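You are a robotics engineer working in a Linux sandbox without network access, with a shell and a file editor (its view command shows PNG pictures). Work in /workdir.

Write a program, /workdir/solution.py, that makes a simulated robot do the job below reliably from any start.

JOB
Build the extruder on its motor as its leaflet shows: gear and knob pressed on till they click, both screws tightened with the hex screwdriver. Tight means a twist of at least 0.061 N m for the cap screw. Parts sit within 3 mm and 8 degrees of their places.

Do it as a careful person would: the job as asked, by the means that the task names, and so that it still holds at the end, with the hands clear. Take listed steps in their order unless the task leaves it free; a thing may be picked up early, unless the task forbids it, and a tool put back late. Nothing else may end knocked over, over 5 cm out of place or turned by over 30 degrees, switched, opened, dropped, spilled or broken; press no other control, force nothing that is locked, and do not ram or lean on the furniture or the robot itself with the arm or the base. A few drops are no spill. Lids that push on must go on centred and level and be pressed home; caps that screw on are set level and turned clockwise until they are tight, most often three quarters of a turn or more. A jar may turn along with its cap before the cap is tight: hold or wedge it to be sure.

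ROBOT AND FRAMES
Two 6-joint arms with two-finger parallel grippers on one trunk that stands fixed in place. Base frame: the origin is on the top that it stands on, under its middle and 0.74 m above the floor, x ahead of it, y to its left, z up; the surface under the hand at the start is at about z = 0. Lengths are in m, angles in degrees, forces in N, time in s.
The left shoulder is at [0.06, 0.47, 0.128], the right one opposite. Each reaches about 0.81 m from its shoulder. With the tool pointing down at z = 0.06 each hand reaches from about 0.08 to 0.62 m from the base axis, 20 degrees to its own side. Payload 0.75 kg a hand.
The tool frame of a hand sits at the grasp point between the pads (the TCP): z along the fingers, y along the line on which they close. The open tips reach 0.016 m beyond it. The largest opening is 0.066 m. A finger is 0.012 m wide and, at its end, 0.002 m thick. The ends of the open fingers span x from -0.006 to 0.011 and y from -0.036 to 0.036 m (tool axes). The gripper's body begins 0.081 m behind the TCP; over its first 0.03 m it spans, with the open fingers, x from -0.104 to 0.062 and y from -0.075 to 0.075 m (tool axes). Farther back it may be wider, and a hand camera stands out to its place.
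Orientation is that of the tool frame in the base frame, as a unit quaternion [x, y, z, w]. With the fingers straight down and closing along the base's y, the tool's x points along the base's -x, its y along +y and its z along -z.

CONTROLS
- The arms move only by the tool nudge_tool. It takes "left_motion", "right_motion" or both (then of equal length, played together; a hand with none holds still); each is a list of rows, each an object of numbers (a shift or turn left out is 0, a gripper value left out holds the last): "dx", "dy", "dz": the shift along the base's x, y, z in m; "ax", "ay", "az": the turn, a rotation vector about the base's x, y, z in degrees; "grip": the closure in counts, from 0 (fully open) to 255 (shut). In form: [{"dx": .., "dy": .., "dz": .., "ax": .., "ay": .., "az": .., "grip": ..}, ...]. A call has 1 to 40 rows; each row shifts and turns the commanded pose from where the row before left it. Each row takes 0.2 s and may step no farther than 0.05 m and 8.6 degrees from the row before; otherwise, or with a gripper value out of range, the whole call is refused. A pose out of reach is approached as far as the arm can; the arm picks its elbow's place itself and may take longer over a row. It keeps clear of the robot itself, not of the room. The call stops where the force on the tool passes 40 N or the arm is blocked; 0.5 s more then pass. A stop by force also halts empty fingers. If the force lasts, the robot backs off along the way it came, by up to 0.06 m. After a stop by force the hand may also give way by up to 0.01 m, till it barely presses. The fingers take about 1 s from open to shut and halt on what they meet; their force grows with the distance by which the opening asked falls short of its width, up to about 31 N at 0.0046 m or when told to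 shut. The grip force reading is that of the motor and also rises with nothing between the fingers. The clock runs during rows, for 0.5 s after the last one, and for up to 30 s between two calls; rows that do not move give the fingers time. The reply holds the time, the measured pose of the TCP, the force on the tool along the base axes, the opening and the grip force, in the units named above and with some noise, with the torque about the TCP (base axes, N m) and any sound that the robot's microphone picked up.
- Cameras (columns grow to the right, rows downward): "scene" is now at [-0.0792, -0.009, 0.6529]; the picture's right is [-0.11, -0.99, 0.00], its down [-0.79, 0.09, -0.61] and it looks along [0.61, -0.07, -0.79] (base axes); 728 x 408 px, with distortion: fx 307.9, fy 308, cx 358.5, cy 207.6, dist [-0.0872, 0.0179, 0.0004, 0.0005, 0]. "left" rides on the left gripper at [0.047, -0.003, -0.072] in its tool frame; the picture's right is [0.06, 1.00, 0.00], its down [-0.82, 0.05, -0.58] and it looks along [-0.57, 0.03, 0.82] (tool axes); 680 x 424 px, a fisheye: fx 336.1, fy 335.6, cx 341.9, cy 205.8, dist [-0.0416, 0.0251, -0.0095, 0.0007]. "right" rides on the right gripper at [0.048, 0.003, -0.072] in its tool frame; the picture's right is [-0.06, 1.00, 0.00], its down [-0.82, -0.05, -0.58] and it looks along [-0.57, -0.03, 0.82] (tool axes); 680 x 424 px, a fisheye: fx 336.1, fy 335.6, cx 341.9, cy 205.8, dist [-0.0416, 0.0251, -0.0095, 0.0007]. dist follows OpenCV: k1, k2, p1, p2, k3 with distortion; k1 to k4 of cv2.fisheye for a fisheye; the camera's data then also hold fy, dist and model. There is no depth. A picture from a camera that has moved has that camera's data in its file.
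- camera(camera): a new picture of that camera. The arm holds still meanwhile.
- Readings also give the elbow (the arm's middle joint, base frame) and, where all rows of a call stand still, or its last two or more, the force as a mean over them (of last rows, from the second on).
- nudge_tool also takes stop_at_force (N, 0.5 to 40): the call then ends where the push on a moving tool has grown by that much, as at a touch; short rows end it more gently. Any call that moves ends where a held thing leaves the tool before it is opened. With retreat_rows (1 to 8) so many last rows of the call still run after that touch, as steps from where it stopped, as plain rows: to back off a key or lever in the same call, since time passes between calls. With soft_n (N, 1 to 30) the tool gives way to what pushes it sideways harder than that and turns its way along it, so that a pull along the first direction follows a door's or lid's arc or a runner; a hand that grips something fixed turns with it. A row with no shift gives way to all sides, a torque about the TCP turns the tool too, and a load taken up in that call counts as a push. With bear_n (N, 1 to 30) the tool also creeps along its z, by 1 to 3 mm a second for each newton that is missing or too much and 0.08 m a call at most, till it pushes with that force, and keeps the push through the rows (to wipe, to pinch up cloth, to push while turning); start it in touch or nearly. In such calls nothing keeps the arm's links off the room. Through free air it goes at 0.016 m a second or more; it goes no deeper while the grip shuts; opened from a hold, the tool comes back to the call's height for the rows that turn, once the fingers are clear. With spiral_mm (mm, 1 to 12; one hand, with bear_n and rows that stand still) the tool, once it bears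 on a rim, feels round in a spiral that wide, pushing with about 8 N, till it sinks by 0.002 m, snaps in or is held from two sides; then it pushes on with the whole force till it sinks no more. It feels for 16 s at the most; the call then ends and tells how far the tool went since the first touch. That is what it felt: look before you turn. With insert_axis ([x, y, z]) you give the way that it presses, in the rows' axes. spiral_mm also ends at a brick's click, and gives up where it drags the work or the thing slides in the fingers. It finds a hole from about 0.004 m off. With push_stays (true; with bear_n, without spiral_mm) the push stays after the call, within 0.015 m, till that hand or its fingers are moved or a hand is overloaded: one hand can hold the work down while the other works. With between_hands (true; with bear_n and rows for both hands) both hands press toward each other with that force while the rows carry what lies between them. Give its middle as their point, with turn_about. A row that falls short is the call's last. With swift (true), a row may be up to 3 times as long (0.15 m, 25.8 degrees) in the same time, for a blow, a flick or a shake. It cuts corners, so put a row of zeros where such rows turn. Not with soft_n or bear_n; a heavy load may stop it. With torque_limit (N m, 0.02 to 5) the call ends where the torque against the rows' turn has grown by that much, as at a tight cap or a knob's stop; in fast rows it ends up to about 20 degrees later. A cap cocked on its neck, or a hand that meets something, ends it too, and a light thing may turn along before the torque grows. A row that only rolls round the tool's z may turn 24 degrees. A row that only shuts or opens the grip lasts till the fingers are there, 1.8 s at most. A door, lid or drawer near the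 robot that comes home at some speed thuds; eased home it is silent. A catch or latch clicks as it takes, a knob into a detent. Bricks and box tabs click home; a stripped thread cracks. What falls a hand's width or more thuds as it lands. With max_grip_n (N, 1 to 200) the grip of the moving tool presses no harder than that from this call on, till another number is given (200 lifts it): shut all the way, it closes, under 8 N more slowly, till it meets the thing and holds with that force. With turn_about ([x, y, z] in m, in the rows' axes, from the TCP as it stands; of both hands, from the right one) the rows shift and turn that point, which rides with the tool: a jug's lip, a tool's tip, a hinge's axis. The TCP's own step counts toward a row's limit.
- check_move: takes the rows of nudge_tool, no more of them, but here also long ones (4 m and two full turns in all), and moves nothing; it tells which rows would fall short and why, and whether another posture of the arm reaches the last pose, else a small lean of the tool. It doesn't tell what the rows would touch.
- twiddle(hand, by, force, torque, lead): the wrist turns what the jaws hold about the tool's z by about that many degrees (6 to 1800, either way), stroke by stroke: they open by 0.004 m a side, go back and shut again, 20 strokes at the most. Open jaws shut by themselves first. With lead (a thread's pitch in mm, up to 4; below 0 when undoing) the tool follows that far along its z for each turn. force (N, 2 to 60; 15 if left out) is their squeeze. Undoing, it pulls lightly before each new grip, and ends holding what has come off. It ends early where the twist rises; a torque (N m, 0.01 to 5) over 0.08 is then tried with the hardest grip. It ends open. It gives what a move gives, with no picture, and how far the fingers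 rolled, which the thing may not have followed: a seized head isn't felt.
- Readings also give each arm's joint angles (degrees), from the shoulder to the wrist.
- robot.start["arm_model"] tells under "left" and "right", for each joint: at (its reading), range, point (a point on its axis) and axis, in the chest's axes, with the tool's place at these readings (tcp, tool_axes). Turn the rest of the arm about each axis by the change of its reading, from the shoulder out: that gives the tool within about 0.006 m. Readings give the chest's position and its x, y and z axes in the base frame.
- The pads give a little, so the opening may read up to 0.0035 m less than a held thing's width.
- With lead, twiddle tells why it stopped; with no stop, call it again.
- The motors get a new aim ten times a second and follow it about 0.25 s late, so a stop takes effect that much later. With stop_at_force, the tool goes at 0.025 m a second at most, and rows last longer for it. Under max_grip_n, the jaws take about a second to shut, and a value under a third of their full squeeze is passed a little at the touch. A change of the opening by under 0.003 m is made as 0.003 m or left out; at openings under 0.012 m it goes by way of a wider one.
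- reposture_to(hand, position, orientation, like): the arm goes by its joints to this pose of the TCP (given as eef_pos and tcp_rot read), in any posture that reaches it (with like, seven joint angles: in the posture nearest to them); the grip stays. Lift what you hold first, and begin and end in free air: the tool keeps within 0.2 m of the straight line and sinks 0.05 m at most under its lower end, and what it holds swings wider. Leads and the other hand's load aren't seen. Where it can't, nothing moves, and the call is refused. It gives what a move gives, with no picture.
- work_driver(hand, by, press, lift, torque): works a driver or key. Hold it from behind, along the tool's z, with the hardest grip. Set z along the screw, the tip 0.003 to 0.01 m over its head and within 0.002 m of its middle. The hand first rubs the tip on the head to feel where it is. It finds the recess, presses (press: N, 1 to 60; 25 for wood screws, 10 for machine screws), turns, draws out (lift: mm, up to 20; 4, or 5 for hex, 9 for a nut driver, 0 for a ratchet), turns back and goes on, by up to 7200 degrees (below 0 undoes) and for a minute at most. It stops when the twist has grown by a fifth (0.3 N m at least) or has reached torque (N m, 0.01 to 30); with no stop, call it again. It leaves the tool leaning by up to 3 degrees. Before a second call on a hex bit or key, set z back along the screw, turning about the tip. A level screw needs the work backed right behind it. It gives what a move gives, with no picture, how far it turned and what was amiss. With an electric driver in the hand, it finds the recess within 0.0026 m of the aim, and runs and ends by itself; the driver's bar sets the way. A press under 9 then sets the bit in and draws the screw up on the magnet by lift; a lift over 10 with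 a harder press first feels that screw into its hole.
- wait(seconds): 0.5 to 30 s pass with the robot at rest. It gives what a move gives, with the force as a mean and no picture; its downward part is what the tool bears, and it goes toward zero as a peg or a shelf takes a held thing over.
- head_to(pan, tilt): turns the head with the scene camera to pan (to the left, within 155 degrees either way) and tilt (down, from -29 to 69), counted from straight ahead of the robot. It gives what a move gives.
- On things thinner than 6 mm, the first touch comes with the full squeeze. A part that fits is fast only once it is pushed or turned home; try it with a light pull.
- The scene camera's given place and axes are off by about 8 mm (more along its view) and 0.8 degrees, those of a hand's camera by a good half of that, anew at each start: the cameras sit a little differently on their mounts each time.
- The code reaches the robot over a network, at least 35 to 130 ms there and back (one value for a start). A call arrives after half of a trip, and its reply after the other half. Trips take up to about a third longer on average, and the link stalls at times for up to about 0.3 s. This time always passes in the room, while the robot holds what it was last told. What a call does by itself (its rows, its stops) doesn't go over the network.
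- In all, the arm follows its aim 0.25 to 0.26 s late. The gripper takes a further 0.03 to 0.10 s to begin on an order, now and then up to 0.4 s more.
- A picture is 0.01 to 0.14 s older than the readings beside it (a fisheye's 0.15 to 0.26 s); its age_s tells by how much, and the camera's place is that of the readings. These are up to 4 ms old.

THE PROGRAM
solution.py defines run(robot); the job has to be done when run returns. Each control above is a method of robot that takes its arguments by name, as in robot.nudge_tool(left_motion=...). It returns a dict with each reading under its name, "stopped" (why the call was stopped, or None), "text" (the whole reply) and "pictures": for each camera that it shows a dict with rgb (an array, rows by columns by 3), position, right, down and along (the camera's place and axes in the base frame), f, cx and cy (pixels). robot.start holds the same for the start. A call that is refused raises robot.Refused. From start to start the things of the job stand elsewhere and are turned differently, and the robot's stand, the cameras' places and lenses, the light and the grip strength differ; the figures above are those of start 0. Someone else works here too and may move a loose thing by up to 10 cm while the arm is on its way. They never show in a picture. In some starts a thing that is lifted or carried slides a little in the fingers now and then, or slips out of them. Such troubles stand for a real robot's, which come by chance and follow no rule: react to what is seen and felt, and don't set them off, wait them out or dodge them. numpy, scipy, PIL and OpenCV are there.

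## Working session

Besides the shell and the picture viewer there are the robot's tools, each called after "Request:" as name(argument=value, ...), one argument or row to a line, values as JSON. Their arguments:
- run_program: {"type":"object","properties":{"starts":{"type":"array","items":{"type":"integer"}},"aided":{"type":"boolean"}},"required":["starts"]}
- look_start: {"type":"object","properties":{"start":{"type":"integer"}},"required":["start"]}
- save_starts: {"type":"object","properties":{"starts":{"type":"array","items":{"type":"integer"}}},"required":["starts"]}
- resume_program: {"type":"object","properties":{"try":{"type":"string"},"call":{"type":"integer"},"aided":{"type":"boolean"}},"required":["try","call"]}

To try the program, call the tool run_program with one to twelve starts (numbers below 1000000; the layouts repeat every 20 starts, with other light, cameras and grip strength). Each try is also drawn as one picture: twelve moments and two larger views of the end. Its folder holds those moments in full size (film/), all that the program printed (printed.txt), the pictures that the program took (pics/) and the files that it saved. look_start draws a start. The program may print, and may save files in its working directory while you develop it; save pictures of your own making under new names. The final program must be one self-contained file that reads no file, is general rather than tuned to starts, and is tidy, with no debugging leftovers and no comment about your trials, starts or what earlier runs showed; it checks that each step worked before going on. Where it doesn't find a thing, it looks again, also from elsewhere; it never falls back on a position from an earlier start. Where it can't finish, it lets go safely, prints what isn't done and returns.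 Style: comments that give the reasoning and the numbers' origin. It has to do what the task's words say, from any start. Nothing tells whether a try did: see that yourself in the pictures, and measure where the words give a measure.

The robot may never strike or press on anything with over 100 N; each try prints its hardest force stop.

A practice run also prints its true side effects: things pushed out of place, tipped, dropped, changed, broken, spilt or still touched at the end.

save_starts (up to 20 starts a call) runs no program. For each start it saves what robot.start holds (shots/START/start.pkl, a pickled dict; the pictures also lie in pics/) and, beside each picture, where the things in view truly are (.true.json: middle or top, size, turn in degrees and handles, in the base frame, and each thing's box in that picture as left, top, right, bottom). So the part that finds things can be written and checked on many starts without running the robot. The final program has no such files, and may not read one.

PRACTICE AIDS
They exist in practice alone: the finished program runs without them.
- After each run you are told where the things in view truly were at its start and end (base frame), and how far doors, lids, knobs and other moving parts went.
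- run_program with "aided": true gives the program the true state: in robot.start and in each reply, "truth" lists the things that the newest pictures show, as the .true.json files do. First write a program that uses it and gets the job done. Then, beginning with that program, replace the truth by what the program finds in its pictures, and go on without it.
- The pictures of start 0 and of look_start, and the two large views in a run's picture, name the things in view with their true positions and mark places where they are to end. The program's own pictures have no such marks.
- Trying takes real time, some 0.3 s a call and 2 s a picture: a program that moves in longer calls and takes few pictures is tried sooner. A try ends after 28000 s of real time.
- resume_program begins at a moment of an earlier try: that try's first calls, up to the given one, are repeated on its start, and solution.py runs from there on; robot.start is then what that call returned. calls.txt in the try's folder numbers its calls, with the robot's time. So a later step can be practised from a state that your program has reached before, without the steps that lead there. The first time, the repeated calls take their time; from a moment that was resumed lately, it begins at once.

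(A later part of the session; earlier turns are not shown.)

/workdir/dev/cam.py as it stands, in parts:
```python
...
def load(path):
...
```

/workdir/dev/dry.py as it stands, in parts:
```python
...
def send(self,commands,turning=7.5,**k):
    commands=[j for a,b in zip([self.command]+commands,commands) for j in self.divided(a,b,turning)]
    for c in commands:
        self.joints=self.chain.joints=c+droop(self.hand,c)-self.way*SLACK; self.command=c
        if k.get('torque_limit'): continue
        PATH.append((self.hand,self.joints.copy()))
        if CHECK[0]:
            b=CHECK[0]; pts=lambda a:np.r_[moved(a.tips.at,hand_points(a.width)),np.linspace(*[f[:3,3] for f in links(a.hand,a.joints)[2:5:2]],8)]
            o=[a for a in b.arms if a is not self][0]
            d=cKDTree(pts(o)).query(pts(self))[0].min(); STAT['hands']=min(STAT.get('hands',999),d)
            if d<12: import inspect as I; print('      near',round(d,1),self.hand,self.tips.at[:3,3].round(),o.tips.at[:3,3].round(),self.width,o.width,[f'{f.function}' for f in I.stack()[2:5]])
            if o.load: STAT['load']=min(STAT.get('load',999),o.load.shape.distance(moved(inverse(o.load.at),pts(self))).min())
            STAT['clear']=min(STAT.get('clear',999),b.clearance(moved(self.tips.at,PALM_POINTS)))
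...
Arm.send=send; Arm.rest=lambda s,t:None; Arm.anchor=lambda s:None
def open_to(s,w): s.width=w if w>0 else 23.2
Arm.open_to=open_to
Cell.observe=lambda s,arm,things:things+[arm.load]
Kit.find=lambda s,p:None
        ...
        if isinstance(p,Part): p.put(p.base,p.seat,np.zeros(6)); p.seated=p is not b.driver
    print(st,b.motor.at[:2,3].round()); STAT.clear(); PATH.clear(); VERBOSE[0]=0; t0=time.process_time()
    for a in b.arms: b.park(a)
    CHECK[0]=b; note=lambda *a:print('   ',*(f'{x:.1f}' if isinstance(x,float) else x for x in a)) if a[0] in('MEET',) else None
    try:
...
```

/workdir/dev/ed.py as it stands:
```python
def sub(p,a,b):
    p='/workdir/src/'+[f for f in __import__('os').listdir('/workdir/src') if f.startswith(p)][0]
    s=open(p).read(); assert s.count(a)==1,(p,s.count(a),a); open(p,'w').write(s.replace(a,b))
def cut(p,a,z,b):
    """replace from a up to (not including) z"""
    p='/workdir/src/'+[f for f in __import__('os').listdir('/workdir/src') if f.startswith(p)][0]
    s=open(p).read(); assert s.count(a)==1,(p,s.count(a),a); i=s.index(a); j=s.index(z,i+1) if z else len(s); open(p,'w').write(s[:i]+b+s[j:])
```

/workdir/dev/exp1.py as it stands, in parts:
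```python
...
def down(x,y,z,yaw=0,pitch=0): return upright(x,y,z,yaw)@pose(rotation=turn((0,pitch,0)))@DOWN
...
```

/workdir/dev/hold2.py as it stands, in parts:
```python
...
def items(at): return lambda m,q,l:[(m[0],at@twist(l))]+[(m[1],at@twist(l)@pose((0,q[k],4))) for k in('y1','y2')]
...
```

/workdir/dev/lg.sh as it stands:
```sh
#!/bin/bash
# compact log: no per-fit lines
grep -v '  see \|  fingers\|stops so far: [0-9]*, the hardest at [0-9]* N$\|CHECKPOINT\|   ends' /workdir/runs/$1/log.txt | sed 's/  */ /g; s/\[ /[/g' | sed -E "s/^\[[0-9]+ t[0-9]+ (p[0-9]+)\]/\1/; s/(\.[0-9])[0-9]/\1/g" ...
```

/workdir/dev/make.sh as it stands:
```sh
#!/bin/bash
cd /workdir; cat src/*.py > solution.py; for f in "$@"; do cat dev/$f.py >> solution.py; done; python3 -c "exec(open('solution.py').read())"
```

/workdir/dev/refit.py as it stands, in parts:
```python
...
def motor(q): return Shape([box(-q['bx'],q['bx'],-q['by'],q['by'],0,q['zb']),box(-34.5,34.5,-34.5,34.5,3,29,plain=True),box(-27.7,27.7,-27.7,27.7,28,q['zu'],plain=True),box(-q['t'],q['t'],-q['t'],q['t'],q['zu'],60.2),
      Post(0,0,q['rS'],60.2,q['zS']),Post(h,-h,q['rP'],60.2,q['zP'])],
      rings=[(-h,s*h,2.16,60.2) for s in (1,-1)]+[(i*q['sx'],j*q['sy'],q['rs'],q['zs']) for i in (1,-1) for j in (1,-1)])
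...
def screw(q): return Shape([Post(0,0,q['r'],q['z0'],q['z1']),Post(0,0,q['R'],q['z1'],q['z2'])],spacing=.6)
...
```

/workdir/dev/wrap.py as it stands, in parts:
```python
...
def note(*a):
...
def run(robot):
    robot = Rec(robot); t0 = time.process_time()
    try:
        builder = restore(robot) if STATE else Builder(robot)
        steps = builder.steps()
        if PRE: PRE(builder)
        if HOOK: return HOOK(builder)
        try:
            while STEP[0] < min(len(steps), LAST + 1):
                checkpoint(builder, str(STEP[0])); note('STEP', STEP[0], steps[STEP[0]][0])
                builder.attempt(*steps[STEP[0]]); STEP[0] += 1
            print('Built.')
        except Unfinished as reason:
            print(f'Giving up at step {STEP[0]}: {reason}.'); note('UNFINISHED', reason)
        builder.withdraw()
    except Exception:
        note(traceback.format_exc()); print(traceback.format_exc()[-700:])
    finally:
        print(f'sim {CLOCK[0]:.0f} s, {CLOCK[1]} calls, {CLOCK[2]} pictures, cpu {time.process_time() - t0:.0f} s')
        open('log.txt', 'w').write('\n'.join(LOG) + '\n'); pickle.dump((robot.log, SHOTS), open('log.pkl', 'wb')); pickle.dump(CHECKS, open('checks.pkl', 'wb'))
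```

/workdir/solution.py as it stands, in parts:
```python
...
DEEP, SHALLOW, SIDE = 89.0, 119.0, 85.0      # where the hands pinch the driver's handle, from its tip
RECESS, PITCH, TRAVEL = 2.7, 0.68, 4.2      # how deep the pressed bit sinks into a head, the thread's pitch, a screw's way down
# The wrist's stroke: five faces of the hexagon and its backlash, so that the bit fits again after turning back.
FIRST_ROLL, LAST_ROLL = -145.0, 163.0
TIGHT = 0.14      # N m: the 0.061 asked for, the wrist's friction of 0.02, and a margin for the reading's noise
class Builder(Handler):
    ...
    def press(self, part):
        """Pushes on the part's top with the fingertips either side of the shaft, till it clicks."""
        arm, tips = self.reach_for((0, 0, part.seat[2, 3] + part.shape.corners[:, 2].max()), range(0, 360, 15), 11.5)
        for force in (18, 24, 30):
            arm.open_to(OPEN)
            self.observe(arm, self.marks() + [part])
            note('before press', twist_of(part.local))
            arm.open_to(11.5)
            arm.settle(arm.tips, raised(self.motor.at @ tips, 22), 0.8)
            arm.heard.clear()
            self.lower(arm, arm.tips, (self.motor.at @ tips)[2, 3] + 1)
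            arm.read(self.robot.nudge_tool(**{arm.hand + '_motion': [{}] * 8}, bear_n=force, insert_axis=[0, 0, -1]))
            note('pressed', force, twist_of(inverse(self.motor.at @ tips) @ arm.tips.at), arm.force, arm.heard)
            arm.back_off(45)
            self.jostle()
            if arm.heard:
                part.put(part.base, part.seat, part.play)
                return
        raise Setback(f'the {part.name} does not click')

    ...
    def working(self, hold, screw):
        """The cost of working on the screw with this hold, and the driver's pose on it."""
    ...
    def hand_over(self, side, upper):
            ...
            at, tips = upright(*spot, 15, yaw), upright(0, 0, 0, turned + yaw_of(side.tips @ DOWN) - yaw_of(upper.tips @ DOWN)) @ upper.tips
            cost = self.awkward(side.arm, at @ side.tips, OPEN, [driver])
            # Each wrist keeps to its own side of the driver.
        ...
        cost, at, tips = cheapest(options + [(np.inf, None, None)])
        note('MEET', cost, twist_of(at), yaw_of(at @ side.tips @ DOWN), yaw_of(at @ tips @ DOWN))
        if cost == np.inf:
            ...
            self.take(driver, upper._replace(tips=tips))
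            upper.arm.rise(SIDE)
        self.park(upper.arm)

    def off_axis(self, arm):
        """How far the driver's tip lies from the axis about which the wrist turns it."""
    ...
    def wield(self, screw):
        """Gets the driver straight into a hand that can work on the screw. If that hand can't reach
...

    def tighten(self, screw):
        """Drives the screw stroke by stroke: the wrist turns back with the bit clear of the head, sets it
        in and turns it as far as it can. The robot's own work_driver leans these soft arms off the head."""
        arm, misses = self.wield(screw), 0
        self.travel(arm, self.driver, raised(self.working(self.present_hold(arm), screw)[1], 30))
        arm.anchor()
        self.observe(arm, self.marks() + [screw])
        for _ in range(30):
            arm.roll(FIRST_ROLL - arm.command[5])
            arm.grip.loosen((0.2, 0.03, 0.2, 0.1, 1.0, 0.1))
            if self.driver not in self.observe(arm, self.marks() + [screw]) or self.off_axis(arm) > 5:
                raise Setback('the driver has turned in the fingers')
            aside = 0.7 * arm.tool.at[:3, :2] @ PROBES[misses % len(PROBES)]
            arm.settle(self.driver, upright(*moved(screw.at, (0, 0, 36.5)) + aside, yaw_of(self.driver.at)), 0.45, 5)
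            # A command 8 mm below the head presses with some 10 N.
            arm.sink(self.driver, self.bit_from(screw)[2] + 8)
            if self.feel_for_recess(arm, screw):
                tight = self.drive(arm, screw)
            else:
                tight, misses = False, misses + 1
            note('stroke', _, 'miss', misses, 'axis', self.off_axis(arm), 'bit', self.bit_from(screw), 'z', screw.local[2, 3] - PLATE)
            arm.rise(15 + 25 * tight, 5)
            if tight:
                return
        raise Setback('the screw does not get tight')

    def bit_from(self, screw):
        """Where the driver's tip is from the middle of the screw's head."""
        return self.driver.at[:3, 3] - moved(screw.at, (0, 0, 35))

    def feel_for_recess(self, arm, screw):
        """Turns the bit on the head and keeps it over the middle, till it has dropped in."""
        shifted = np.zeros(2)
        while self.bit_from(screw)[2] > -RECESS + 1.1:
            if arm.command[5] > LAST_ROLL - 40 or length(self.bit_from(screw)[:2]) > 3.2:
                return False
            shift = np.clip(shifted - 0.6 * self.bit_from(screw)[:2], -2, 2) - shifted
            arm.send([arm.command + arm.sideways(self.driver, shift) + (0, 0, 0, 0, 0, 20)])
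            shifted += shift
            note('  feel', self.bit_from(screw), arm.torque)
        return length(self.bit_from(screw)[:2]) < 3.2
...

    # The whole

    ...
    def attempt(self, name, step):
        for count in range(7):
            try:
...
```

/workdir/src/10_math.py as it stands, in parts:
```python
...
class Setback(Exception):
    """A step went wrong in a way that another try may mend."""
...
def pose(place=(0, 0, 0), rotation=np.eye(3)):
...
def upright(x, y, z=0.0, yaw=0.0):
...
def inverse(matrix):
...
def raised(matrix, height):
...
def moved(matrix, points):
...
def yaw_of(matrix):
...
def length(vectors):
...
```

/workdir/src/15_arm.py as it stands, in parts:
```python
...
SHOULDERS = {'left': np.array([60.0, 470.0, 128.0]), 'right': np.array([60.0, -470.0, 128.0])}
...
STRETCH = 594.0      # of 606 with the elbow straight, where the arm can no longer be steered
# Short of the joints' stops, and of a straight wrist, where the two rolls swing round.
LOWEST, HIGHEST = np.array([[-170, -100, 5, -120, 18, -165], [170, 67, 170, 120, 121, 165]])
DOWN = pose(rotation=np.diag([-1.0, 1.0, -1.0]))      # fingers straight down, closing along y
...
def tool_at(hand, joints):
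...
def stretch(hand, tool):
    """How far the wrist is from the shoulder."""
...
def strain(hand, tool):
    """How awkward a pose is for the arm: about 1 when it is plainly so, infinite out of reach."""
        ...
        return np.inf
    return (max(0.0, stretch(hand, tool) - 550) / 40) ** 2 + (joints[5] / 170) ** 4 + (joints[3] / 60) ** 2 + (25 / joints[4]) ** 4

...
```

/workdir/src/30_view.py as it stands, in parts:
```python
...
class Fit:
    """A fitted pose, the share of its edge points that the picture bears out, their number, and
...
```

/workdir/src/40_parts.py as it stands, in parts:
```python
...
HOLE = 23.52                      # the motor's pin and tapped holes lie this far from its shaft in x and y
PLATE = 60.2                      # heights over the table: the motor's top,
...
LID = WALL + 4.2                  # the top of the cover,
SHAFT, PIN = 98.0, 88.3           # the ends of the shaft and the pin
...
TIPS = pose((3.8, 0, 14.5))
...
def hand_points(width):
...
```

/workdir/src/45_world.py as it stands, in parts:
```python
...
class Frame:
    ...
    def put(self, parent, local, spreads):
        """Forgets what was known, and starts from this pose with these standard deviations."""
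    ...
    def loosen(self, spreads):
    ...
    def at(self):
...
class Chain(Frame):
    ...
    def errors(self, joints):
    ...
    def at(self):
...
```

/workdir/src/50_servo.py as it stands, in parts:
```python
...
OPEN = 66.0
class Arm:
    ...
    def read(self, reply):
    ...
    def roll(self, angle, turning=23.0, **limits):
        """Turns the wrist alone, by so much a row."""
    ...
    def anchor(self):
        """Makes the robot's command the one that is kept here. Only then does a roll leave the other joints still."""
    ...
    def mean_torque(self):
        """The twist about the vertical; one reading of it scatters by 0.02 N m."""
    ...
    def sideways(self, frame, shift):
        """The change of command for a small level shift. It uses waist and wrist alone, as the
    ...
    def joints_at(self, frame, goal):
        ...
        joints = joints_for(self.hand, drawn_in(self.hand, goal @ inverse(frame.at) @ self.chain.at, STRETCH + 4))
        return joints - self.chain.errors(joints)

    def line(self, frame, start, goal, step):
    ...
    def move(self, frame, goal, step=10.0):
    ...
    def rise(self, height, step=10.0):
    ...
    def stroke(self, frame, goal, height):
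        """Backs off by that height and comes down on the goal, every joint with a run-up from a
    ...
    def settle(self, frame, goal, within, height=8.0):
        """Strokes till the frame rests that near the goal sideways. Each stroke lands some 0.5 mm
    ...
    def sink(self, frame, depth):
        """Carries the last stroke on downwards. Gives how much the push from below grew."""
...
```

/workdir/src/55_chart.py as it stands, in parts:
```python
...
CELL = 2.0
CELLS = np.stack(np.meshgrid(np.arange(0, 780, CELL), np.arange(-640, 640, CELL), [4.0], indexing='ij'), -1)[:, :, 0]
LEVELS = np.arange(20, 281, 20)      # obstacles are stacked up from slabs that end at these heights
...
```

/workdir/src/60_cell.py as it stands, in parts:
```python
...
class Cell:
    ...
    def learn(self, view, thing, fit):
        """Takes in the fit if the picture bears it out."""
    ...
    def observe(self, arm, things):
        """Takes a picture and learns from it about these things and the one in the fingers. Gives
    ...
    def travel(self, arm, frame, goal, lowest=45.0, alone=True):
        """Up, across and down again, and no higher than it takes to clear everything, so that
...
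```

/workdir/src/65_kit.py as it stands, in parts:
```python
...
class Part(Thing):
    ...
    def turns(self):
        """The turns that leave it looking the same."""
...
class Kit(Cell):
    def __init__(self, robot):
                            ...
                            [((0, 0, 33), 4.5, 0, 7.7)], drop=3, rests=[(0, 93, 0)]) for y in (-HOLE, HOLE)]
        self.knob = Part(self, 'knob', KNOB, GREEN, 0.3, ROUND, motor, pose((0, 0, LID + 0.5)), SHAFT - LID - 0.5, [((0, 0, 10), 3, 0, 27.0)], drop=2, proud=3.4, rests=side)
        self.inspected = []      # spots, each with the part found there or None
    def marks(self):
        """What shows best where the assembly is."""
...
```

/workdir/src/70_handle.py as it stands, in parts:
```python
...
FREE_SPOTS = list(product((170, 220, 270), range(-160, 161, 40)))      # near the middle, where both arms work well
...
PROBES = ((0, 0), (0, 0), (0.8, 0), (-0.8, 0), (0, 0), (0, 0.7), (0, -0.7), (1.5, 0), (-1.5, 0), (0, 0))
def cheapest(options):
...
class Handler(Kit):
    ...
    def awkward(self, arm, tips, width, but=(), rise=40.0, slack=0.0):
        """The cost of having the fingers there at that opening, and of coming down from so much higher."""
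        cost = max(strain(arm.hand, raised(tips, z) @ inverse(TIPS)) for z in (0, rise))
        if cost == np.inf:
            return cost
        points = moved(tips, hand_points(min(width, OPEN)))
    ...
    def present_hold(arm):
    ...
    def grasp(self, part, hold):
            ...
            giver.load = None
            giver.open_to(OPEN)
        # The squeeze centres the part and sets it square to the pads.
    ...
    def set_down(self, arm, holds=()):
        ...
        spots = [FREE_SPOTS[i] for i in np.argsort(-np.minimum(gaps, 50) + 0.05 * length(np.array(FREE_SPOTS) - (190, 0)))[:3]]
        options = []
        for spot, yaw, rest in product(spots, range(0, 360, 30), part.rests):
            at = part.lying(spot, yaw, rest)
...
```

```bash
cd /workdir/dev; python3 - <<'E'
from ed import *
sub('70','            giver.open_to(OPEN)','            giver.open_to(hold.width + 14)')
sub('15','''    return (max(0.0, stretch(hand, tool) - 550) / 40) ** 2 + (joints[5] / 170) ** 4 + (joints[3] / 60) ** 2 + (25 / joints[4]) ** 4''',
'''    return ((max(0.0, stretch(hand, tool) - 550) / 40) ** 2 + (joints[3] / 70) ** 2 + (25 / joints[4]) ** 4
            + (max(0.0, joints[4] - 103) / 12) ** 2 + (joints[5] / 170) ** 4)''')
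sub('50','''        return joints - self.chain.errors(joints)
''','''        return np.clip(joints - self.chain.errors(joints), LOWEST - 4, HIGHEST + 4)
''')
s=open('dry.py').read()
s=s.replace("    print(st,b.motor","""    f=f'../runs/020_start{st}/checks.pkl'
    if os.path.exists(f):
        C=pickle.load(open(f,'rb')); stt=pickle.loads(C[max((k for k in C if k.isdigit()),key=int)])
        m=np.unpackbits(stt['obstacles'])[:CELLS[...,0].size*len(LEVELS)].reshape(*CELLS.shape[:2],-1)
        sp=lambda mask:CELL*cv2.distanceTransform(np.uint8(mask),cv2.DIST_L2,5)
        b.distances=np.stack([sp(m[...,i]==0)-sp(m[...,i]>0) for i in range(len(LEVELS))],-1)
    print(st,b.motor""").replace("if d<12:","if d<7:").replace("def open_to(s,w): s.width=w if w>0 else 23.2","def open_to(s,w):\n    s.width=w if w>0 else 23.2\n    if not w: print('    grasp',s.hand,s.joints.round(),s.tips.at[:3,3].round(),'along',s.tips.at[:3,2].round(2))")
s=s.replace("print('   ',*(f'{x:.1f}'","print('   ',*(f'{x:.1f}'").replace("VERBOSE[0]=0;","VERBOSE[0]=0; ").replace("CHECK[0]=b; note=lambda *a:print('   ',*(f'{x:.1f}' if isinstance(x,float) else x for x in a)) if a[0] in('MEET',) else None","CHECK[0]=b")
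open('dry.py','w').write(s)
E
python3 dry.py 3 6 | cut -c1-170
```

```text
3 [340.  70.]
    grasp right [ 16.  21. 121.  90.  65.  41.] [ 395. -169.   86.] along [-0.    0.95 -0.33]
      near 6.0 left [169.   4. 138.] [159.   2.  96.] 35.7 23.2 ['move', 'take', 'hand_over']
      near 4.6 left [169.   4. 135.] [159.   2.  96.] 35.7 23.2 ['move', 'take', 'hand_over']
      near 4.2 left [169.   4. 133.] [159.   2.  96.] 35.7 23.2 ['take', 'hand_over', 'wield']
      near 3.6 left [169.   4. 130.] [159.   2.  96.] 35.7 23.2 ['take', 'hand_over', 'wield']
      near 3.2 left [169.   3. 128.] [159.   2.  96.] 35.7 23.2 ['take', 'hand_over', 'wield']
      near 4.2 left [169.   3. 125.] [159.   2.  96.] 35.7 23.2 ['take', 'hand_over', 'wield']
      near 4.9 left [169.   4. 122.] [159.   2.  96.] 35.7 23.2 ['take', 'hand_over', 'wield']
      near 2.8 left [169.   4. 120.] [159.   2.  96.] 35.7 23.2 ['take', 'hand_over', 'wield']
    grasp left [-77.  26.  71.  -0.  83.  -7.] [169.   4. 120.] along [ 0. -0. -1.]
    work left [-59.  32.  40.  -0. 108.   0.] 587
    work left [-56.  20.  59.  -0. 101.   0.] 554
    grasp right [ 56.  46.  69.  62. 102.  57.] [159.   2.  96.] along [-0.93  0.16 -0.33]
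      near 3.6 left [169.   4. 134.] [159.   2.  96.] 37.7 23.2 ['move', 'rise', 'hand_over']
      near 7.0 left [169.   4. 142.] [159.   2.  96.] 37.7 23.2 ['move', 'rise', 'hand_over']
    left 243 [-77. -28.  40.  -1.  83. -44.] [-14.  32. 102.   0. 110. 130.]
    right 215 [ 16. -28.  18.  -0.  64.  41.] [ 56.  46. 121.  90. 120.  69.]
    {'hands': 3, 'clear': 11, 'load': -1} 4s
6 [290.  20.]
    grasp right [ 40.   8. 107.  -0.  66.  10.] [ 342. -232.   79.] along [ 0. -0. -1.]
    work right [ 66.  34.  42.  -0. 104.  -0.] 585
    grasp right [  9.  14. 134.  87.  69.  34.] [ 345. -219.   86.] along [ 0.    0.95 -0.33]
      near 6.0 left [221. 124. 138.] [231. 122.  96.] 35.7 23.2 ['move', 'take', 'hand_over']
      near 4.6 left [221. 124. 134.] [231. 122.  96.] 35.7 23.2 ['move', 'take', 'hand_over']
      near 6.9 left [221. 122. 141.] [231. 122.  96.] 35.7 23.2 ['take', 'hand_over', 'wield']
      near 4.2 left [221. 124. 133.] [231. 122.  96.] 35.7 23.2 ['take', 'hand_over', 'wield']
      near 3.6 left [221. 124. 130.] [231. 122.  96.] 35.7 23.2 ['take', 'hand_over', 'wield']
      near 3.2 left [221. 123. 128.] [231. 122.  96.] 35.7 23.2 ['take', 'hand_over', 'wield']
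      near 4.3 left [221. 123. 125.] [231. 122.  96.] 35.7 23.2 ['take', 'hand_over', 'wield']
      near 4.8 left [221. 124. 122.] [231. 122.  96.] 35.7 23.2 ['take', 'hand_over', 'wield']
      near 2.8 left [221. 124. 119.] [231. 122.  96.] 35.7 23.2 ['take', 'hand_over', 'wield']
    grasp left [-65.   7.  99.  -0.  74.  45.] [221. 124. 119.] along [-0. -0. -1.]
    work left [-64.  25.  51.  -0. 104.   0.] 569
    grasp right [ 93.  53.  57. -74.  77. -73.] [231. 122.  96.] along [ 0.93  0.16 -0.33]
      near 5.0 left [221. 124. 123.] [231. 122.  96.] 37.7 23.2 ['move', 'rise', 'hand_over']
      near 2.6 left [221. 124. 131.] [231. 122.  96.] 37.7 23.2 ['move', 'rise', 'hand_over']
      near 6.0 left [221. 124. 140.] [231. 122.  96.] 37.7 23.2 ['move', 'rise', 'hand_over']
    left 253 [-66. -28.  51.  -1.  74. -44.] [-33.  25. 102.   0. 112. 130.]
    right 485 [   9.  -28.   34.  -74.   66. -100.] [ 93.  53. 134.  87. 113. 130.]
    {'hands': 3, 'clear': 25, 'load': 1} 6s
```

```bash
cd /workdir/dev; python3 - <<'E'
from ed import *
sub('15','''# Short of the joints' stops, and of a straight wrist, where the two rolls swing round.
LOWEST, HIGHEST = np.array([[-170, -100, 5, -120, 18, -165], [170, 67, 170, 120, 121, 165]])''',
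'''# Short of the joints' stops, of the head's mast, and of a straight wrist, where the two rolls swing round.
LOWEST, HIGHEST = np.array([[-83, -100, 5, -120, 18, -165], [83, 67, 170, 120, 121, 165]])''')
cut('80','''        options = []
        for turned in''','''        if cost == np.inf:
            raise Setback('there is no room to pass''','''        beside = cKDTree(moved(side.tips, hand_points(side.width + 14)))
        gap = lambda tips: min(beside.query(moved(raised(tips, z), hand_points(upper.width + 14)))[0].min() for z in (0, 10, 20))
        options = []
        for tips in [upper.tips] if down else sorted((turned @ upper.tips for turned in driver.turns()), key=gap)[-2:]:
            for spot, height, yaw in product(FREE_SPOTS, (20, 60, 100), range(0, 360, 20)):
                at = upright(*spot, height, yaw)
                # Each wrist keeps to its own side of the driver.
                if -(at @ side.tips)[1, 2] * np.sign(SHOULDERS[side.arm.hand][1]) > 0.5:
                    options.append((strain(side.arm.hand, at @ side.tips @ inverse(TIPS)) + strain(upper.arm.hand, at @ tips @ inverse(TIPS)), at, tips))
        cost, at, tips = cheapest((self.awkward(side.arm, at @ side.tips, OPEN, [driver]) + self.awkward(upper.arm, at @ tips, OPEN, [driver], 80), at, tips)
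                                  for _, at, tips in sorted(options, key=lambda option: option[0])[:200])
''')
sub('80',"note('MEET', cost,","note('MEET', cost, gap(tips),")
E
sed -i 's/VERBOSE\[0\]=0; /VERBOSE[0]=0; globals().update(note=lambda *a: a[0]=="MEET" and print("   ",*a)); /' dry.py; python3 dry.py 3 6 | cut -c1-170
```

```text
3 [340.  70.]
    grasp right [ 16.  21. 121.  90.  65.  41.] [ 395. -169.   86.] along [-0.    0.95 -0.33]
    grasp left [-62.  17.  77.  -0.  86. -12.] [268.  83. 165.] along [ 0. -0. -1.]
    work left [-59.  32.  40.  -0. 108.  -0.] 587
    work left [-56.  20.  59.  -0. 101.  -0.] 554
    grasp right [50. 41. 70. 75. 74. 73.] [263.  89. 141.] along [-0.61  0.72 -0.33]
    left 231 [-62. -28.  40.  -1.  86. -44.] [-14.  32. 102.   0. 114. 130.]
    right 209 [ 16. -28.  18.  -0.  64.  41.] [ 55.  43. 121.  90. 120.  81.]
    {'hands': 9, 'clear': 20, 'load': 0} 4s
6 [290.  20.]
    grasp right [ 40.   8. 107.  -0.  66.  10.] [ 342. -232.   79.] along [ 0. -0. -1.]
    work right [ 66.  34.  42.  -0. 104.  -0.] 585
    grasp right [  9.  14. 134.  87.  69.  34.] [ 345. -219.   86.] along [ 0.    0.95 -0.33]
    grasp left [-70.  -6.  98.   0.  87. -20.] [168. 163. 205.] along [-0.  0. -1.]
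    work left [-64.  25.  51.  -0. 104.  -0.] 569
    grasp right [64. 41. 61. 75. 63. 85.] [163. 169. 181.] along [-0.61  0.72 -0.33]
    left 211 [-71. -28.  51.  -1.  87. -45.] [-33.  25. 102.   0. 112. 130.]
    right 351 [  9. -28.  34.  -1.  63.  -0.] [ 66.  41. 134.  87. 113. 130.]
    {'hands': 9, 'clear': 25, 'load': 1} 5s
```

```bash
cd /workdir; sed -i "s/builder = restore(robot) if STATE else Builder(robot)/builder = restore(robot) if STATE and robot.start['time'] > 1 else Builder(robot)/; s/if PRE: PRE(builder)/if PRE and CLOCK[1]: PRE(builder)/" dev/wrap.py; dev/make.sh wrap state h2
```

```text
(no output)
```

Request:
resume_program(
  try="020_start6",
  call=607,
)

```text
start 6: the program ran to its end; ended at 1796 s after 524 calls; force stops 0; side effects: none; picture: runs/032_start6/film.png
truly, at the start (base frame, m): extruder body middle [0.271, 0.151, 0.011], turned -93.0 degrees; pivot bush middle [0.21, -0.183, 0.008], turned -41.0 degrees; tension lever middle [0.137, 0.203, 0.007], turned 122.0 degrees; idler bearing middle [0.363, -0.08, 0.004], turned -64.0 degrees; extruder cover middle [0.468, 0.233, 0.007], turned 152.0 degrees; pressure spring middle [0.379, 0.034, 0.005], turned -168.0 degrees; cap screw middle [0.345, -0.15, 0.022], turned 90.0 degrees; cap screw middle [0.345, -0.184, 0.022], turned 90.0 degrees; drive gear middle [0.238, 0.009, 0.007], turned 7.0 degrees; feed knob middle [0.181, -0.059, 0.007], turned -99.0 degrees; hex screwdriver middle [0.343, -0.231, 0.076], turned -90.0 degrees; extruder leaflet middle [0.538, -0.104, 0.133], turned -92.0 degrees; spring rest middle [0.245, -0.22, 0.003], turned -90.0 degrees; spent cartridge middle [0.292, 0.385, 0.028], turned -78.0 degrees; new cartridge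 middle [0.261, 0.483, 0.028], turned -155.0 degrees; fan hood middle [0.39, 0.48, 0.02], turned -96.0 degrees
truly, at the end (base frame, m): extruder body middle [0.29, 0.02, 0.071], turned -89.0 degrees; tension lever middle [0.303, 0.024, 0.073], turned -88.0 degrees; idler bearing middle [0.29, -0.002, 0.075], turned 0.0 degrees; extruder cover middle [0.29, 0.019, 0.089], turned -90.0 degrees; cap screw middle [0.267, -0.003, 0.073], turned 35.0 degrees; cap screw middle [0.267, 0.043, 0.073], turned -144.0 degrees; feed knob middle [0.29, 0.02, 0.095], turned -82.0 degrees; hex screwdriver middle [0.344, -0.232, 0.076], turned -89.0 degrees; spent cartridge middle [0.292, 0.385, 0.028], turned -78.0 degrees; new cartridge middle [0.261, 0.483, 0.028], turned -155.0 degrees; spring rest middle [0.245, -0.22, 0.003], turned -90.0 degrees; fan hood middle [0.39, 0.48, 0.02], turned -96.0 degrees; filter tub middle [0.28, 0.64, 0.033], turned -90.0 degrees
Built.
sim 1796 s, 1131 calls, 54 pictures, cpu 61 s
```

```bash
cd /workdir; dev/lg.sh 032_start6 140 | grep -v 'settled\| in at'
```

```text
p0 STEP 16 tighten a screw
p2 stroke 0 miss 0 axis 0.9 bit [-0.1 2.3 -2.5] z -0.8
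p3 feel [-0.1 0.9 -0.3] 0.0
p3 feel [-0.3 -0.2 -0.0] 0.0
p3 feel [-0.7 -0.4 -0.0] 0.0
p3 feel [-0.9 -0.4 -0.0] 0.0
p3 feel [-1.5 -0.3 -0.0] -0.0
p3 feel [-1.6 -0.4 -0.0] -0.0
p3 feel [-1.2 0.3 -0.2] 0.0
p3 feel [-1.6 -1.1 -0.3] 0.0
p3 feel [-1.6 -0.9 -0.2] -0.0
p3 feel [-0.8 1.7 -0.4] -0.0
p3 feel [-1.8 -0.0 -0.3] -0.0
p3 feel [-0.9 0.8 -0.1 ] 0.0
p3 feel [-1.6 -0.1 -0.2] 0.0
p3 feel [-1.2 0.7 -0.2] -0.0
p3 stroke 1 miss 1 axis 0.7 bit [-1.2 0.7 -0.2] z -0.8
p4 feel [-0.1 0.0 -0.4] 0.0
p4 feel [-0.1 0.4 -0.5] -0.0
p4 feel [-0.0 0.1 -0.5] 0.0
p4 feel [-0.7 -0.7 -0.4] 0.0
p4 feel [-0.8 -0.2 -0.5] 0.0
p4 feel [-0.8 0.5 -0.5] -0.0
p4 feel [-1.1 0.5 -0.7 ] 0.0
p4 feel [-1.7 0.0 -0.5] 0.0
p4 feel [-1.3 0. -1.6 ] 0.0
p4 stroke 2 miss 1 axis 0.4 bit [-1.2 0.0 -0.6] z -0.4
p5 feel [0.1 1.2 -1. ] 0.0
p5 feel [-0.3 -0.2 -0.7] 0.0
p5 feel [-0.7 -0.6 -0.6] -0.0
p5 feel [-1.3 -0.7 -0.6] -0.0
p5 feel [-2.5 -0.2 -0.8] -0.0
p5 feel [-2.1 0.0 -0.8] 0.0
p5 feel [-2.1 1.4 -1.0] 0.0
p5 feel [-2.2 1.1 -0.8] 0.0
p5 feel [-2.4 -0.1 -0.6] 0.0
p5 feel [-2.3 -0.2 -0.6] -0.0
p5 feel [-1.6 0.7 -2.7] 0.0
p5 stroke 3 miss 1 axis 0.7 bit [-0.5 0.8 -2.5] z -0.7
p6 stroke 4 miss 1 axis 0.6 bit [-0.1 0.7 -1.6 ] z -1.8
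p7 stroke 5 miss 1 axis 0.6 bit [0.0 0.5 -2.4] z -2.5
p8 stroke 6 miss 1 axis 0.9 bit [0.2 0.4 -1.0] z -3.2
p9 feel [-0.0 -0.2 -0.8] 0.0
p9 feel [-0.4 -0.1 -0.7] 0.0
p9 feel [-0.1 -0.1 -3.1] 0.0
p9 stroke 7 miss 1 axis 0.9 bit [0.5 0.2 -1.5] z -3.9
p10 ! nudge_tool stopped in row 9 (right hand): the torque grew by the amount asked; the commanded pose is now the measured one | stopped in
p10 twist -61.4 0.0 False
p10 twist -56.8 0.0 False
p10 twist -52.2 0.1 False
p10 twist -47.3 0.1 True
p10 stroke 8 miss 1 axis 0.9 bit [-0.5 -0.3 -2.2] z -4.0
p10 STEP 17 tighten a screw
p12 grip [0.1 0.0 -15.3 -0.3 0.7 0.3] doubt [0.3 0.2 0.6 0.1 0.1 0.1]
p12 lower 33.8 lag 2.9 push 9.3
p12 lowered [0.3 0.4 39.8 0.3 -0.1 0.1]
p13 grip [-0.0 0.0 -15.4 -0.3 -0.0 0.3] doubt [0.3 0.2 0.6 0.1 0.2 0.1]
p13 lower -1.0 lag -1.3 push -0.3
p13 lowered [0.0 0.6 4.9 0.2 -0.1 0.1]
p14 placed driver [0.1 0.1 0.2 1.4 -2.4 1.8] True
p15 WIELD inf right
p18 took driver [-0.6 -1.1 -0.1 0.2 -0.1 0.1] width 23.2
p19 held [0.2 0.1 -12. -0.4 0.7 -1.0] 23.2
p19 MEET 7.5 8.4 [170. 160. 100. 0. 0. 40.] -53.1 -50.0
p23 took driver [-0.9 0.5 -1.3 -0.2 0.0 -0. ] width 23.2
p24 held [0.2 -0.1 -14.3 0.3 -0.1 0.1 ] 23.2
p26 feel [0.3 -1.2 2.9] 0.0
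p26 feel [-0.2 -1.3 2.8] 0.0
p26 feel [-0.3 -1.0 2.8] 0.0
p26 feel [-0.8 -0.7 2.7] 0.0
p26 feel [-0.9 -0.1 2.6] -0.0
p26 feel [-1.4 1.0 2.5] 0.0
p26 feel [-1.1 1.5 2.3] 0.0
p26 feel [-0.1 1.8 2.4] -0.0
p26 feel [0.3 1.4 2.4] 0.0
p26 feel [1.0 1.4 2.2] 0.0
p26 feel [1.4 1.2 2.2] 0.0
p26 feel [1.5 0.9 2.0] -0.0
p26 feel [1.6 0.4 2.0] 0.0
p26 feel [1.6 0.2 2.0] 0.0
p26 stroke 0 miss 1 axis 1.5 bit [1.6 0.2 2.0] z -0.2
p27 feel [0.7 -0.9 2.2] 0.0
p27 feel [0.0 -1.2 2.1] 0.0
p27 feel [-0.0 -1.3 2.0] 0.0
p27 feel [-0.6 -1.0 2.0] -0.0
p27 feel [-0.8 -0.0 1.7] 0.0
p27 feel [-1.0 0.1 1.7] -0.0
p27 feel [-0.5 0.7 1.7] 0.0
p27 feel [-0.2 0.8 1.6] 0.0
p27 feel [-0.0 0.6 1.5] 0.0
p27 feel [0.1 0.5 1.5 ] 0.0
p27 feel [0.4 0.5 1.5] 0.0
p27 feel [0.6 0.2 1.4] -0.0
p27 feel [0.7 0.2 1.5] 0.0
p27 feel [0.3 -0.1 1.5] 0.0
p27 stroke 1 miss 2 axis 0.8 bit [0.3 -0.1 1.5] z -0.2
p28 feel [-0.0 -1.2 -0.0] 0.0
p28 feel [-0.6 -1.3 -0.1] -0.0
p28 feel [-1.1 -1.1 -1.3] -0.0
p28 feel [-0.4 -1.2 -1.4] -0.0
p28 feel [-0.7 -1.3 -1.4] 0.0
p28 feel [-0.8 -1.3 -1.4] 0.0
p28 feel [-0.9 -1.4 -1.6] 0.0
p28 stroke 2 miss 2 axis 1.3 bit [-0.2 1.4 -2.1] z -0.0
p29 stroke 3 miss 2 axis 1.0 bit [0.9 -0.3 -2.4] z -0.5
p30 stroke 4 miss 2 axis 1.0 bit [0.8 -0.4 -2.2] z -1.1
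p31 stroke 5 miss 2 axis 1.2 bit [0.4 -0.9 -2.0] z -1.8
p32 ! nudge_tool stopped in row 13 (left hand): the torque grew by the amount asked; the commanded pose is now the measured one | stopped in
p32 twist -3.0 0.0 False
p32 twist 1.5 0.0 False
p32 twist 6.0 0.1 True
p32 stroke 6 miss 2 axis 1.2 bit [0.1 0.7 -2.3] z -2.1
p32 STEP 18 put the driver back
p32 MEET 7.6 9.3 [170. 160. 100. 0. 0. 40.] -50.0 -50.1
p38 took driver [0.2 -0.3 0.7 -0.3 -0.1 0.0] width 23.2
p40 grip [-0.0 0.0 -11.9 0.2 -0.3 0.0] doubt [0.1 0.3 0.6 0.2 0.1 0.2 ]
p40 lower -1.3 lag -1.3 push 0.0
p40 lowered [-0.8 -0.4 4.6 0.0 0.0 0.0]
p41 placed driver [-0.5 -0.0 0.2 1.7 -0.3 0.5] True
p41 STEP 19 put in the knob
p43 lead knob (0, 0, 0) 0.4 1.0
p43 PLAN knob left 0.4 best put 0.3 lean 0.0
p46 took knob [0.4 0.0 0.4 -0.0 -0.1 -0.1] width 26.7
p47 held [-1.1 -0.0 -3.4 -0.0 -0.8 0. ] 26.7
p49 grip [-0.9 0.1 -3.8 -0.0 -0.7 -0. ] doubt [0.3 0.2 0.5 0.3 0.3 0.5]
p49 lower 7.5 lag 2.0 push 9.2
p49 lowered [-0.0 -0.7 9.5 0.2 0.2 0.0]
p50 grip [-0.9 0.1 -3.9 -0.0 -0.9 -0. ] doubt [0.3 0.2 0.5 0.3 0.5 0.5]
p50 lower 7.2 lag 4.4 push 8.8
p50 lowered [1.1 -0.8 9.2 -0.1 -0.1 0.0]
p51 grip [-0.8 0.1 -4.0 -0.0 -0.6 -0.0] doubt [0.3 0.2 0.5 0.3 0.5 0.5]
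p51 lower 0.3 lag 0.3 push -0.6
p51 lowered [0.7 0.2 2.3 -0.0 0.0 -0.1]
p52 placed knob [-0.1 0.0 -0.1 0.0 -0.0 -0. ] True
p52 STEP 20 press the knob on
p53 before press [0.0 0.0 89.5 0. -0.0 15. ]
p53 lower 2.8 lag 1.6 push 9.4
p53 pressed 18 [0.8 0.4 -3.6 -1.0 -0.6 0.2] [-1.3 1.5 17.0] []
p54 before press [0.1 0.1 89.5 -0.0 -0.0 15. ]
p54 lower 2.8 lag 2.8 push 8.7
p54 ! nudge_tool None | heard: snap
p54 pressed 24 [1.0 0.8 -3.0 -0.9 -0.7 0.0] [-2.5 4.4 22.2] ['snap']
p54 STEP 21 straighten the lever
```

```bash
cd /workdir; ls runs/032_start6/film; cat runs/032_start6/printed.txt | tail -5; python3 - <<'E'
import pickle,numpy as np,cv2,glob
np.set_printoptions(precision=1,suppress=True,linewidth=200)
log,S=pickle.load(open('runs/032_start6/log.pkl','rb'))
p=0; out={}
for i,(n,kw,r) in enumerate(log):
    p+=n=='camera'
    h='left' if p>20 else 'right'
    if (2<=p<=10 or 26<=p<=32) and n=='nudge_tool': out.setdefault(p,[]).append((r[h+'_joint angles'][-1],r[h+'_eef_pos'][2]*1000))
for p,v in out.items():
    v=np.array(v); k=np.argmax(v[:,0]); print(p,v[max(0,k-15):k+1,1])
a=cv2.imread('runs/032_start6/film.png'); print(a.shape); h=a.shape[0]
cv2.imwrite('dev/a.png',a[int(h*0.55):])
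E
grep 'p2[2-9]\].*see \(driver\|screw\)' runs/032_start6/log.txt | cut -c1-110
```

```text
00_925s.png
01_974s.png
02_1082s.png
03_1141s.png
04_1202s.png
05_1266s.png
06_1407s.png
07_1482s.png
08_1560s.png
09_1643s.png
10_1751s.png
11_1796s.png
Built.
sim 1796 s, 1131 calls, 54 pictures, cpu 61 s
2 [181.1 183.4 182.  182.9 181.8 181.8 182.8 182.1 178.2 178.1 196. ]
3 [180.4 180.3 180.6 180.6 180.6 180.6 180.6 180.4 180.3 180.4 180.1 180.3 180.5 180.4 180.4 196.4]
4 [183.2 180.2 180.1 180.  180.  180.1 180.  179.9 179.8 180.  178.9 180.2 195.4]
5 [181.5 182.4 179.9 179.8 180.1 180.2 180.2 180.  180.  179.7 179.9 180.2 180.2 178.  178.  194.7]
6 [182.  182.1 182.9 181.9 181.2 181.7 182.  182.2 176.7 177.7 197.1]
7 [183.4 179.5 179.6 179.5 180.5 176.3 176. ]
8 [180.5 179.  175.6 176.7]
9 [180.5 177.4 178.3 178.  179.  178.5 178.  178.9 179.3 176.9 176.9 177.  174.6 175.5 193. ]
10 [179.5 178.9 174.5 174.4 174.9 175.  175.  175.  174.7 226.7 153.6]
26 [217.1 217.  217.  216.9 216.8 216.7 216.5 216.6 216.6 216.4 216.4 216.2 216.2 216.2 231.6 230. ]
27 [216.3 216.2 216.1 216.1 215.9 215.9 215.9 215.8 215.7 215.6 215.7 215.6 215.7 215.7 230.  229.7]
28 [215.9]
29 [214.8 215.2]
30 [214.7]
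31 [214.2 214.3 215.2]
32 [215.3]
(1000, 1280, 3)
[835 t1304 p22]    see driver 0.63 252 m 0.85 [-0.33  0.41 -0.11 -0.    0.   -0.33] 0.1s
[841 t1314 p23]    see driver 0.55 300 m 0.79 [-0.45 -0.25 -2.99 -0.29  0.14 -0.04] 0.2s
[846 t1319 p24]    see driver 0.58 263 m 0.00 [-0.36 -0.9  -1.46 -0.36  0.11 -0.14] 0.4s
[846 t1319 p24]    see driver 0.58 264 m 0.00 [-0.48 -0.86 -1.72 -0.31  0.24 -0.08] 3.5s
[846 t1319 p24]    see driver 0.58 264 m 0.00 [-0.48 -0.86 -1.72 -0.31  0.24 -0.08] 3.0s
[846 t1319 p24]    see driver 0.58 264 m 0.00 [-0.48 -0.86 -1.72 -0.31  0.24 -0.08] 3.2s
[853 t1345 p25]    see driver 0.60 263 m 0.00 [ 0.14 -0.39 -1.37 -0.08 -0.05 -0.1 ] 0.2s
[853 t1345 p25]    see screw 0.93 45 m 0.00 [ 0.08 -0.1  -0.02  0.01  0.01  0.  ] 0.0s
[856 t1349 p26]    see driver 0.55 265 m 0.00 [ 0.12 -0.03 -1.42 -0.12 -0.01  0.06] 0.3s
[856 t1349 p26]    see screw 0.86 38 m 0.00 [ 0.   -0.22 -0.1   0.07 -0.    0.01] 0.0s
[879 t1381 p27]    see driver 0.54 256 m 0.00 [-0.26  1.67 -1.21  0.77  0.19  0.09] 0.2s
[879 t1381 p27]    see screw 0.89 38 m 0.00 [ 0.06 -0.12 -0.06  0.04  0.03  0.  ] 0.0s
[914 t1435 p28]    see driver 0.54 251 m 0.00 [-0.29  1.37 -1.09  0.62  0.19  0.11] 0.2s
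[914 t1435 p28]    see screw 0.93 38 m 0.00 [ 0.02 -0.12 -0.06  0.05  0.01  0.01] 0.0s
[932 t1464 p29]    see driver 0.57 268 m 0.00 [-0.83 -2.1  -1.07 -1.17  0.45  0.05] 0.2s
[932 t1464 p29]    see screw 0.74 31 m 0.00 [ 0.13 -0.21 -0.17  0.13  0.09  0.01] 0.0s
```

View /workdir/dev/a.png

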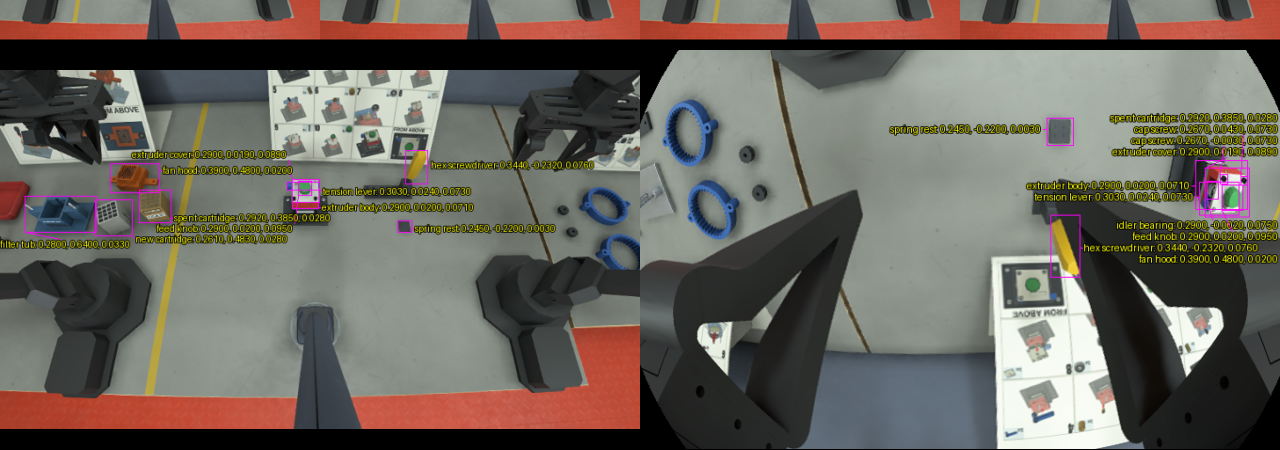

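```bash
cd /workdir/dev; python3 - <<'E'
from ed import *
sub('80','RECESS, PITCH, TRAVEL = 2.7, 0.68, 4.2      # how deep the pressed bit sinks','RECESS, PITCH, TRAVEL = 2.4, 0.68, 4.2      # how deep the bit sinks')
cut('80','    def tighten(self','    # The whole','''    def tighten(self, screw):
        """Drives the screw stroke by stroke: the wrist turns back with the bit clear of the head, sets it
        in and turns it as far as it can. So the bit can be lined up by sight for each stroke."""
        arm, driver, misses = self.wield(screw), self.driver, 0
        self.travel(arm, driver, raised(self.working(self.present_hold(arm), screw)[1], 25))
        arm.anchor()
        arm.roll(FIRST_ROLL - arm.command[5])
        self.observe(arm, self.marks() + [screw])
        datum = self.touch_cover(arm, screw)
        for _ in range(40):
            arm.grip.loosen((0.2, 0.03, 0.2, 0.1, 1.0, 0.1))
            if driver not in self.observe(arm, self.marks() + [screw]) or self.off_axis(arm) > 5:
                raise Setback('the driver has turned in the fingers')
            self.learn_height(arm, datum)
            aside = 0.7 * arm.tool.at[:3, :2] @ PROBES[misses % len(PROBES)]
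            arm.settle(driver, upright(*moved(screw.at, (0, 0, 36.8)) + aside, yaw_of(driver.at)), 0.45, 5)
            # A command 8 mm below the head presses with some 10 N.
            arm.sink(driver, self.bit_from(screw)[2] + 8)
            before = screw.local[2, 3]
            tight = self.drive(arm, screw)
            misses += screw.local[2, 3] == before
            note('stroke', _, 'miss', misses, 'axis', self.off_axis(arm), 'bit', self.bit_from(screw), 'z', screw.local[2, 3] - PLATE)
            arm.rise(15 + 25 * tight, 5)
            if tight:
                return
            arm.roll(FIRST_ROLL - arm.command[5])
        raise Setback('the screw does not get tight')

    def touch_cover(self, arm, screw):
        """Sets the bit on the cover beside the screw. Gives the reading of the tool's height at which
        the bit would be on the table."""
        spot = moved(self.motor.at, (-HOLE, 0.5 * screw.seat[1, 3], LID + 8))
        arm.move(self.driver, upright(*spot + (0, 0, 10), yaw_of(self.driver.at)))
        arm.settle(self.driver, upright(*spot, yaw_of(self.driver.at)), 2.0)
        arm.sink(self.driver, 16)
        datum = tool_at(arm.hand, arm.joints)[2, 3] - LID
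        note('  touched', self.driver.at[2, 3] - LID, arm.force)
        arm.grip.loosen((0, 0, 3, 0, 0, 0))
        self.learn_height(arm, datum)
        arm.rise(23, 5)
        return datum

    def learn_height(self, arm, datum):
        """The joints tell the bit's height to 0.2 mm, far better than the camera that looks down along it."""
        at = inverse(self.motor.at) @ self.driver.at
        at[2, 3] = tool_at(arm.hand, arm.joints)[2, 3] - datum
        self.world.learn(self.driver, self.motor, Fit(at, information=np.diag([0, 0, 0.2 ** -2, 0, 0, 0])), 0.0)

    def bit_from(self, screw):
        """Where the driver's tip is from the middle of the screw's head."""
        return self.driver.at[:3, 3] - moved(screw.at, (0, 0, 35))

    def feel_for_recess(self, arm, screw):
        """Turns the bit on the head and keeps it over the middle, till it has dropped in."""
        shifted = np.zeros(2)
        while self.bit_from(screw)[2] > -0.55 * RECESS:
            if arm.command[5] > LAST_ROLL - 40 or length(self.bit_from(screw)[:2]) > 3.2:
                return False
            shift = np.clip(shifted - 0.6 * self.bit_from(screw)[:2], -2, 2) - shifted
            arm.send([arm.command + arm.sideways(self.driver, shift) + (0, 0, 0, 0, 0, 20)], torque_limit=0.08)
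            shifted += shift
            note('  feel', self.bit_from(screw), arm.torque)
        return length(self.bit_from(screw)[:2]) < 3.2

    def drive(self, arm, screw):
        """One stroke, from the bit's landing on the head to the end of the wrist's range. Gives whether
        the screw is tight."""
        start, sunk, tight = arm.joints[5], 0.0, False
        try:
            if not self.feel_for_recess(arm, screw):
                return False
            start, sunk = arm.joints[5], self.bit_from(screw)[2] + RECESS
            # With the wrist's axis over the screw, a driver that has turned between the pads comes straight again.
            axis = moved(arm.tool.at, (0, 0, (inverse(arm.tool.at) @ self.driver.at)[2, 3])) - screw.at[:3, 3]
            note('  in at', start, self.bit_from(screw), 'axis', axis[:2])
            if length(axis[:2]) > 1.5:
                arm.send([arm.command + arm.sideways(self.driver, -0.7 * axis[:2])])
            arm.roll(LAST_ROLL - arm.command[5], 12, torque_limit=0.06)
        except Setback as stop:
            if 'torque' not in str(stop):
                raise
            # The twist grows by 0.0065 N m a degree once the head is down.
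            while not tight and arm.command[5] < LAST_ROLL:
                arm.roll(5, 2.6)
                tight = arm.torque > TIGHT - 0.03 and arm.mean_torque() > TIGHT
                note('  twist', arm.joints[5], arm.torque, tight)
            # It would hold the bit fast in the recess.
            arm.roll(-4)
        height = screw.local[2, 3] + sunk / 2 - PITCH * (arm.joints[5] - start) / 360
        screw.put(self.motor, pose((*screw.seat[:2, 3], np.clip(height, PLATE - TRAVEL - 0.5, PLATE))), (0.15, 0.15, 0.4, 0.2, 0.2, 0))
        if tight and self.driver.at[2, 3] > LID + 4.9 - RECESS + TRAVEL / 2:
            raise Setback('the screw binds before its head is down')
        return tight

''')
sub('80',"if tight and self.driver.at[2, 3] > LID + 4.9 - RECESS + TRAVEL / 2:","if tight and self.driver.at[2, 3] + RECESS > PLATE + 35 - TRAVEL / 2:")
sub('80',"""            upper.arm.rise(SIDE)
""","""            upper.arm.rise(SIDE)
            upper.arm.grip.loosen((0, 0, 3, 0, 0, 0))      # from above, the handle's height is hard to judge
""")
sub('80','for force in (18, 24, 30):','for force in (22, 26, 30):')
sub('80',"            if arm.heard:\n","            if any(word in sound for sound in map(str, arm.heard) for word in ('snap', 'click')):\n")
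sub('65',"pose((0, 0, LID + 0.5)), SHAFT - LID - 0.5, [((0, 0, 10), 3, 0, 27.0)], drop=2, proud=3.4,","pose((0, 0, LID + 2.2)), SHAFT - LID - 2.2, [((0, 0, 10), 3, 0, 27.0)], drop=1, proud=1.7,")
sub('80','for count in range(7):','for count in range(8):')
E
cd ..; dev/make.sh wrap; cd dev; python3 dry.py 3 | tail -2
```

```text
    right 209 [ 16. -28.  18.  -0.  64.  41.] [ 55.  43. 121.  90. 120.  81.]
    {'hands': 9, 'clear': 20, 'load': 0} 4s
```

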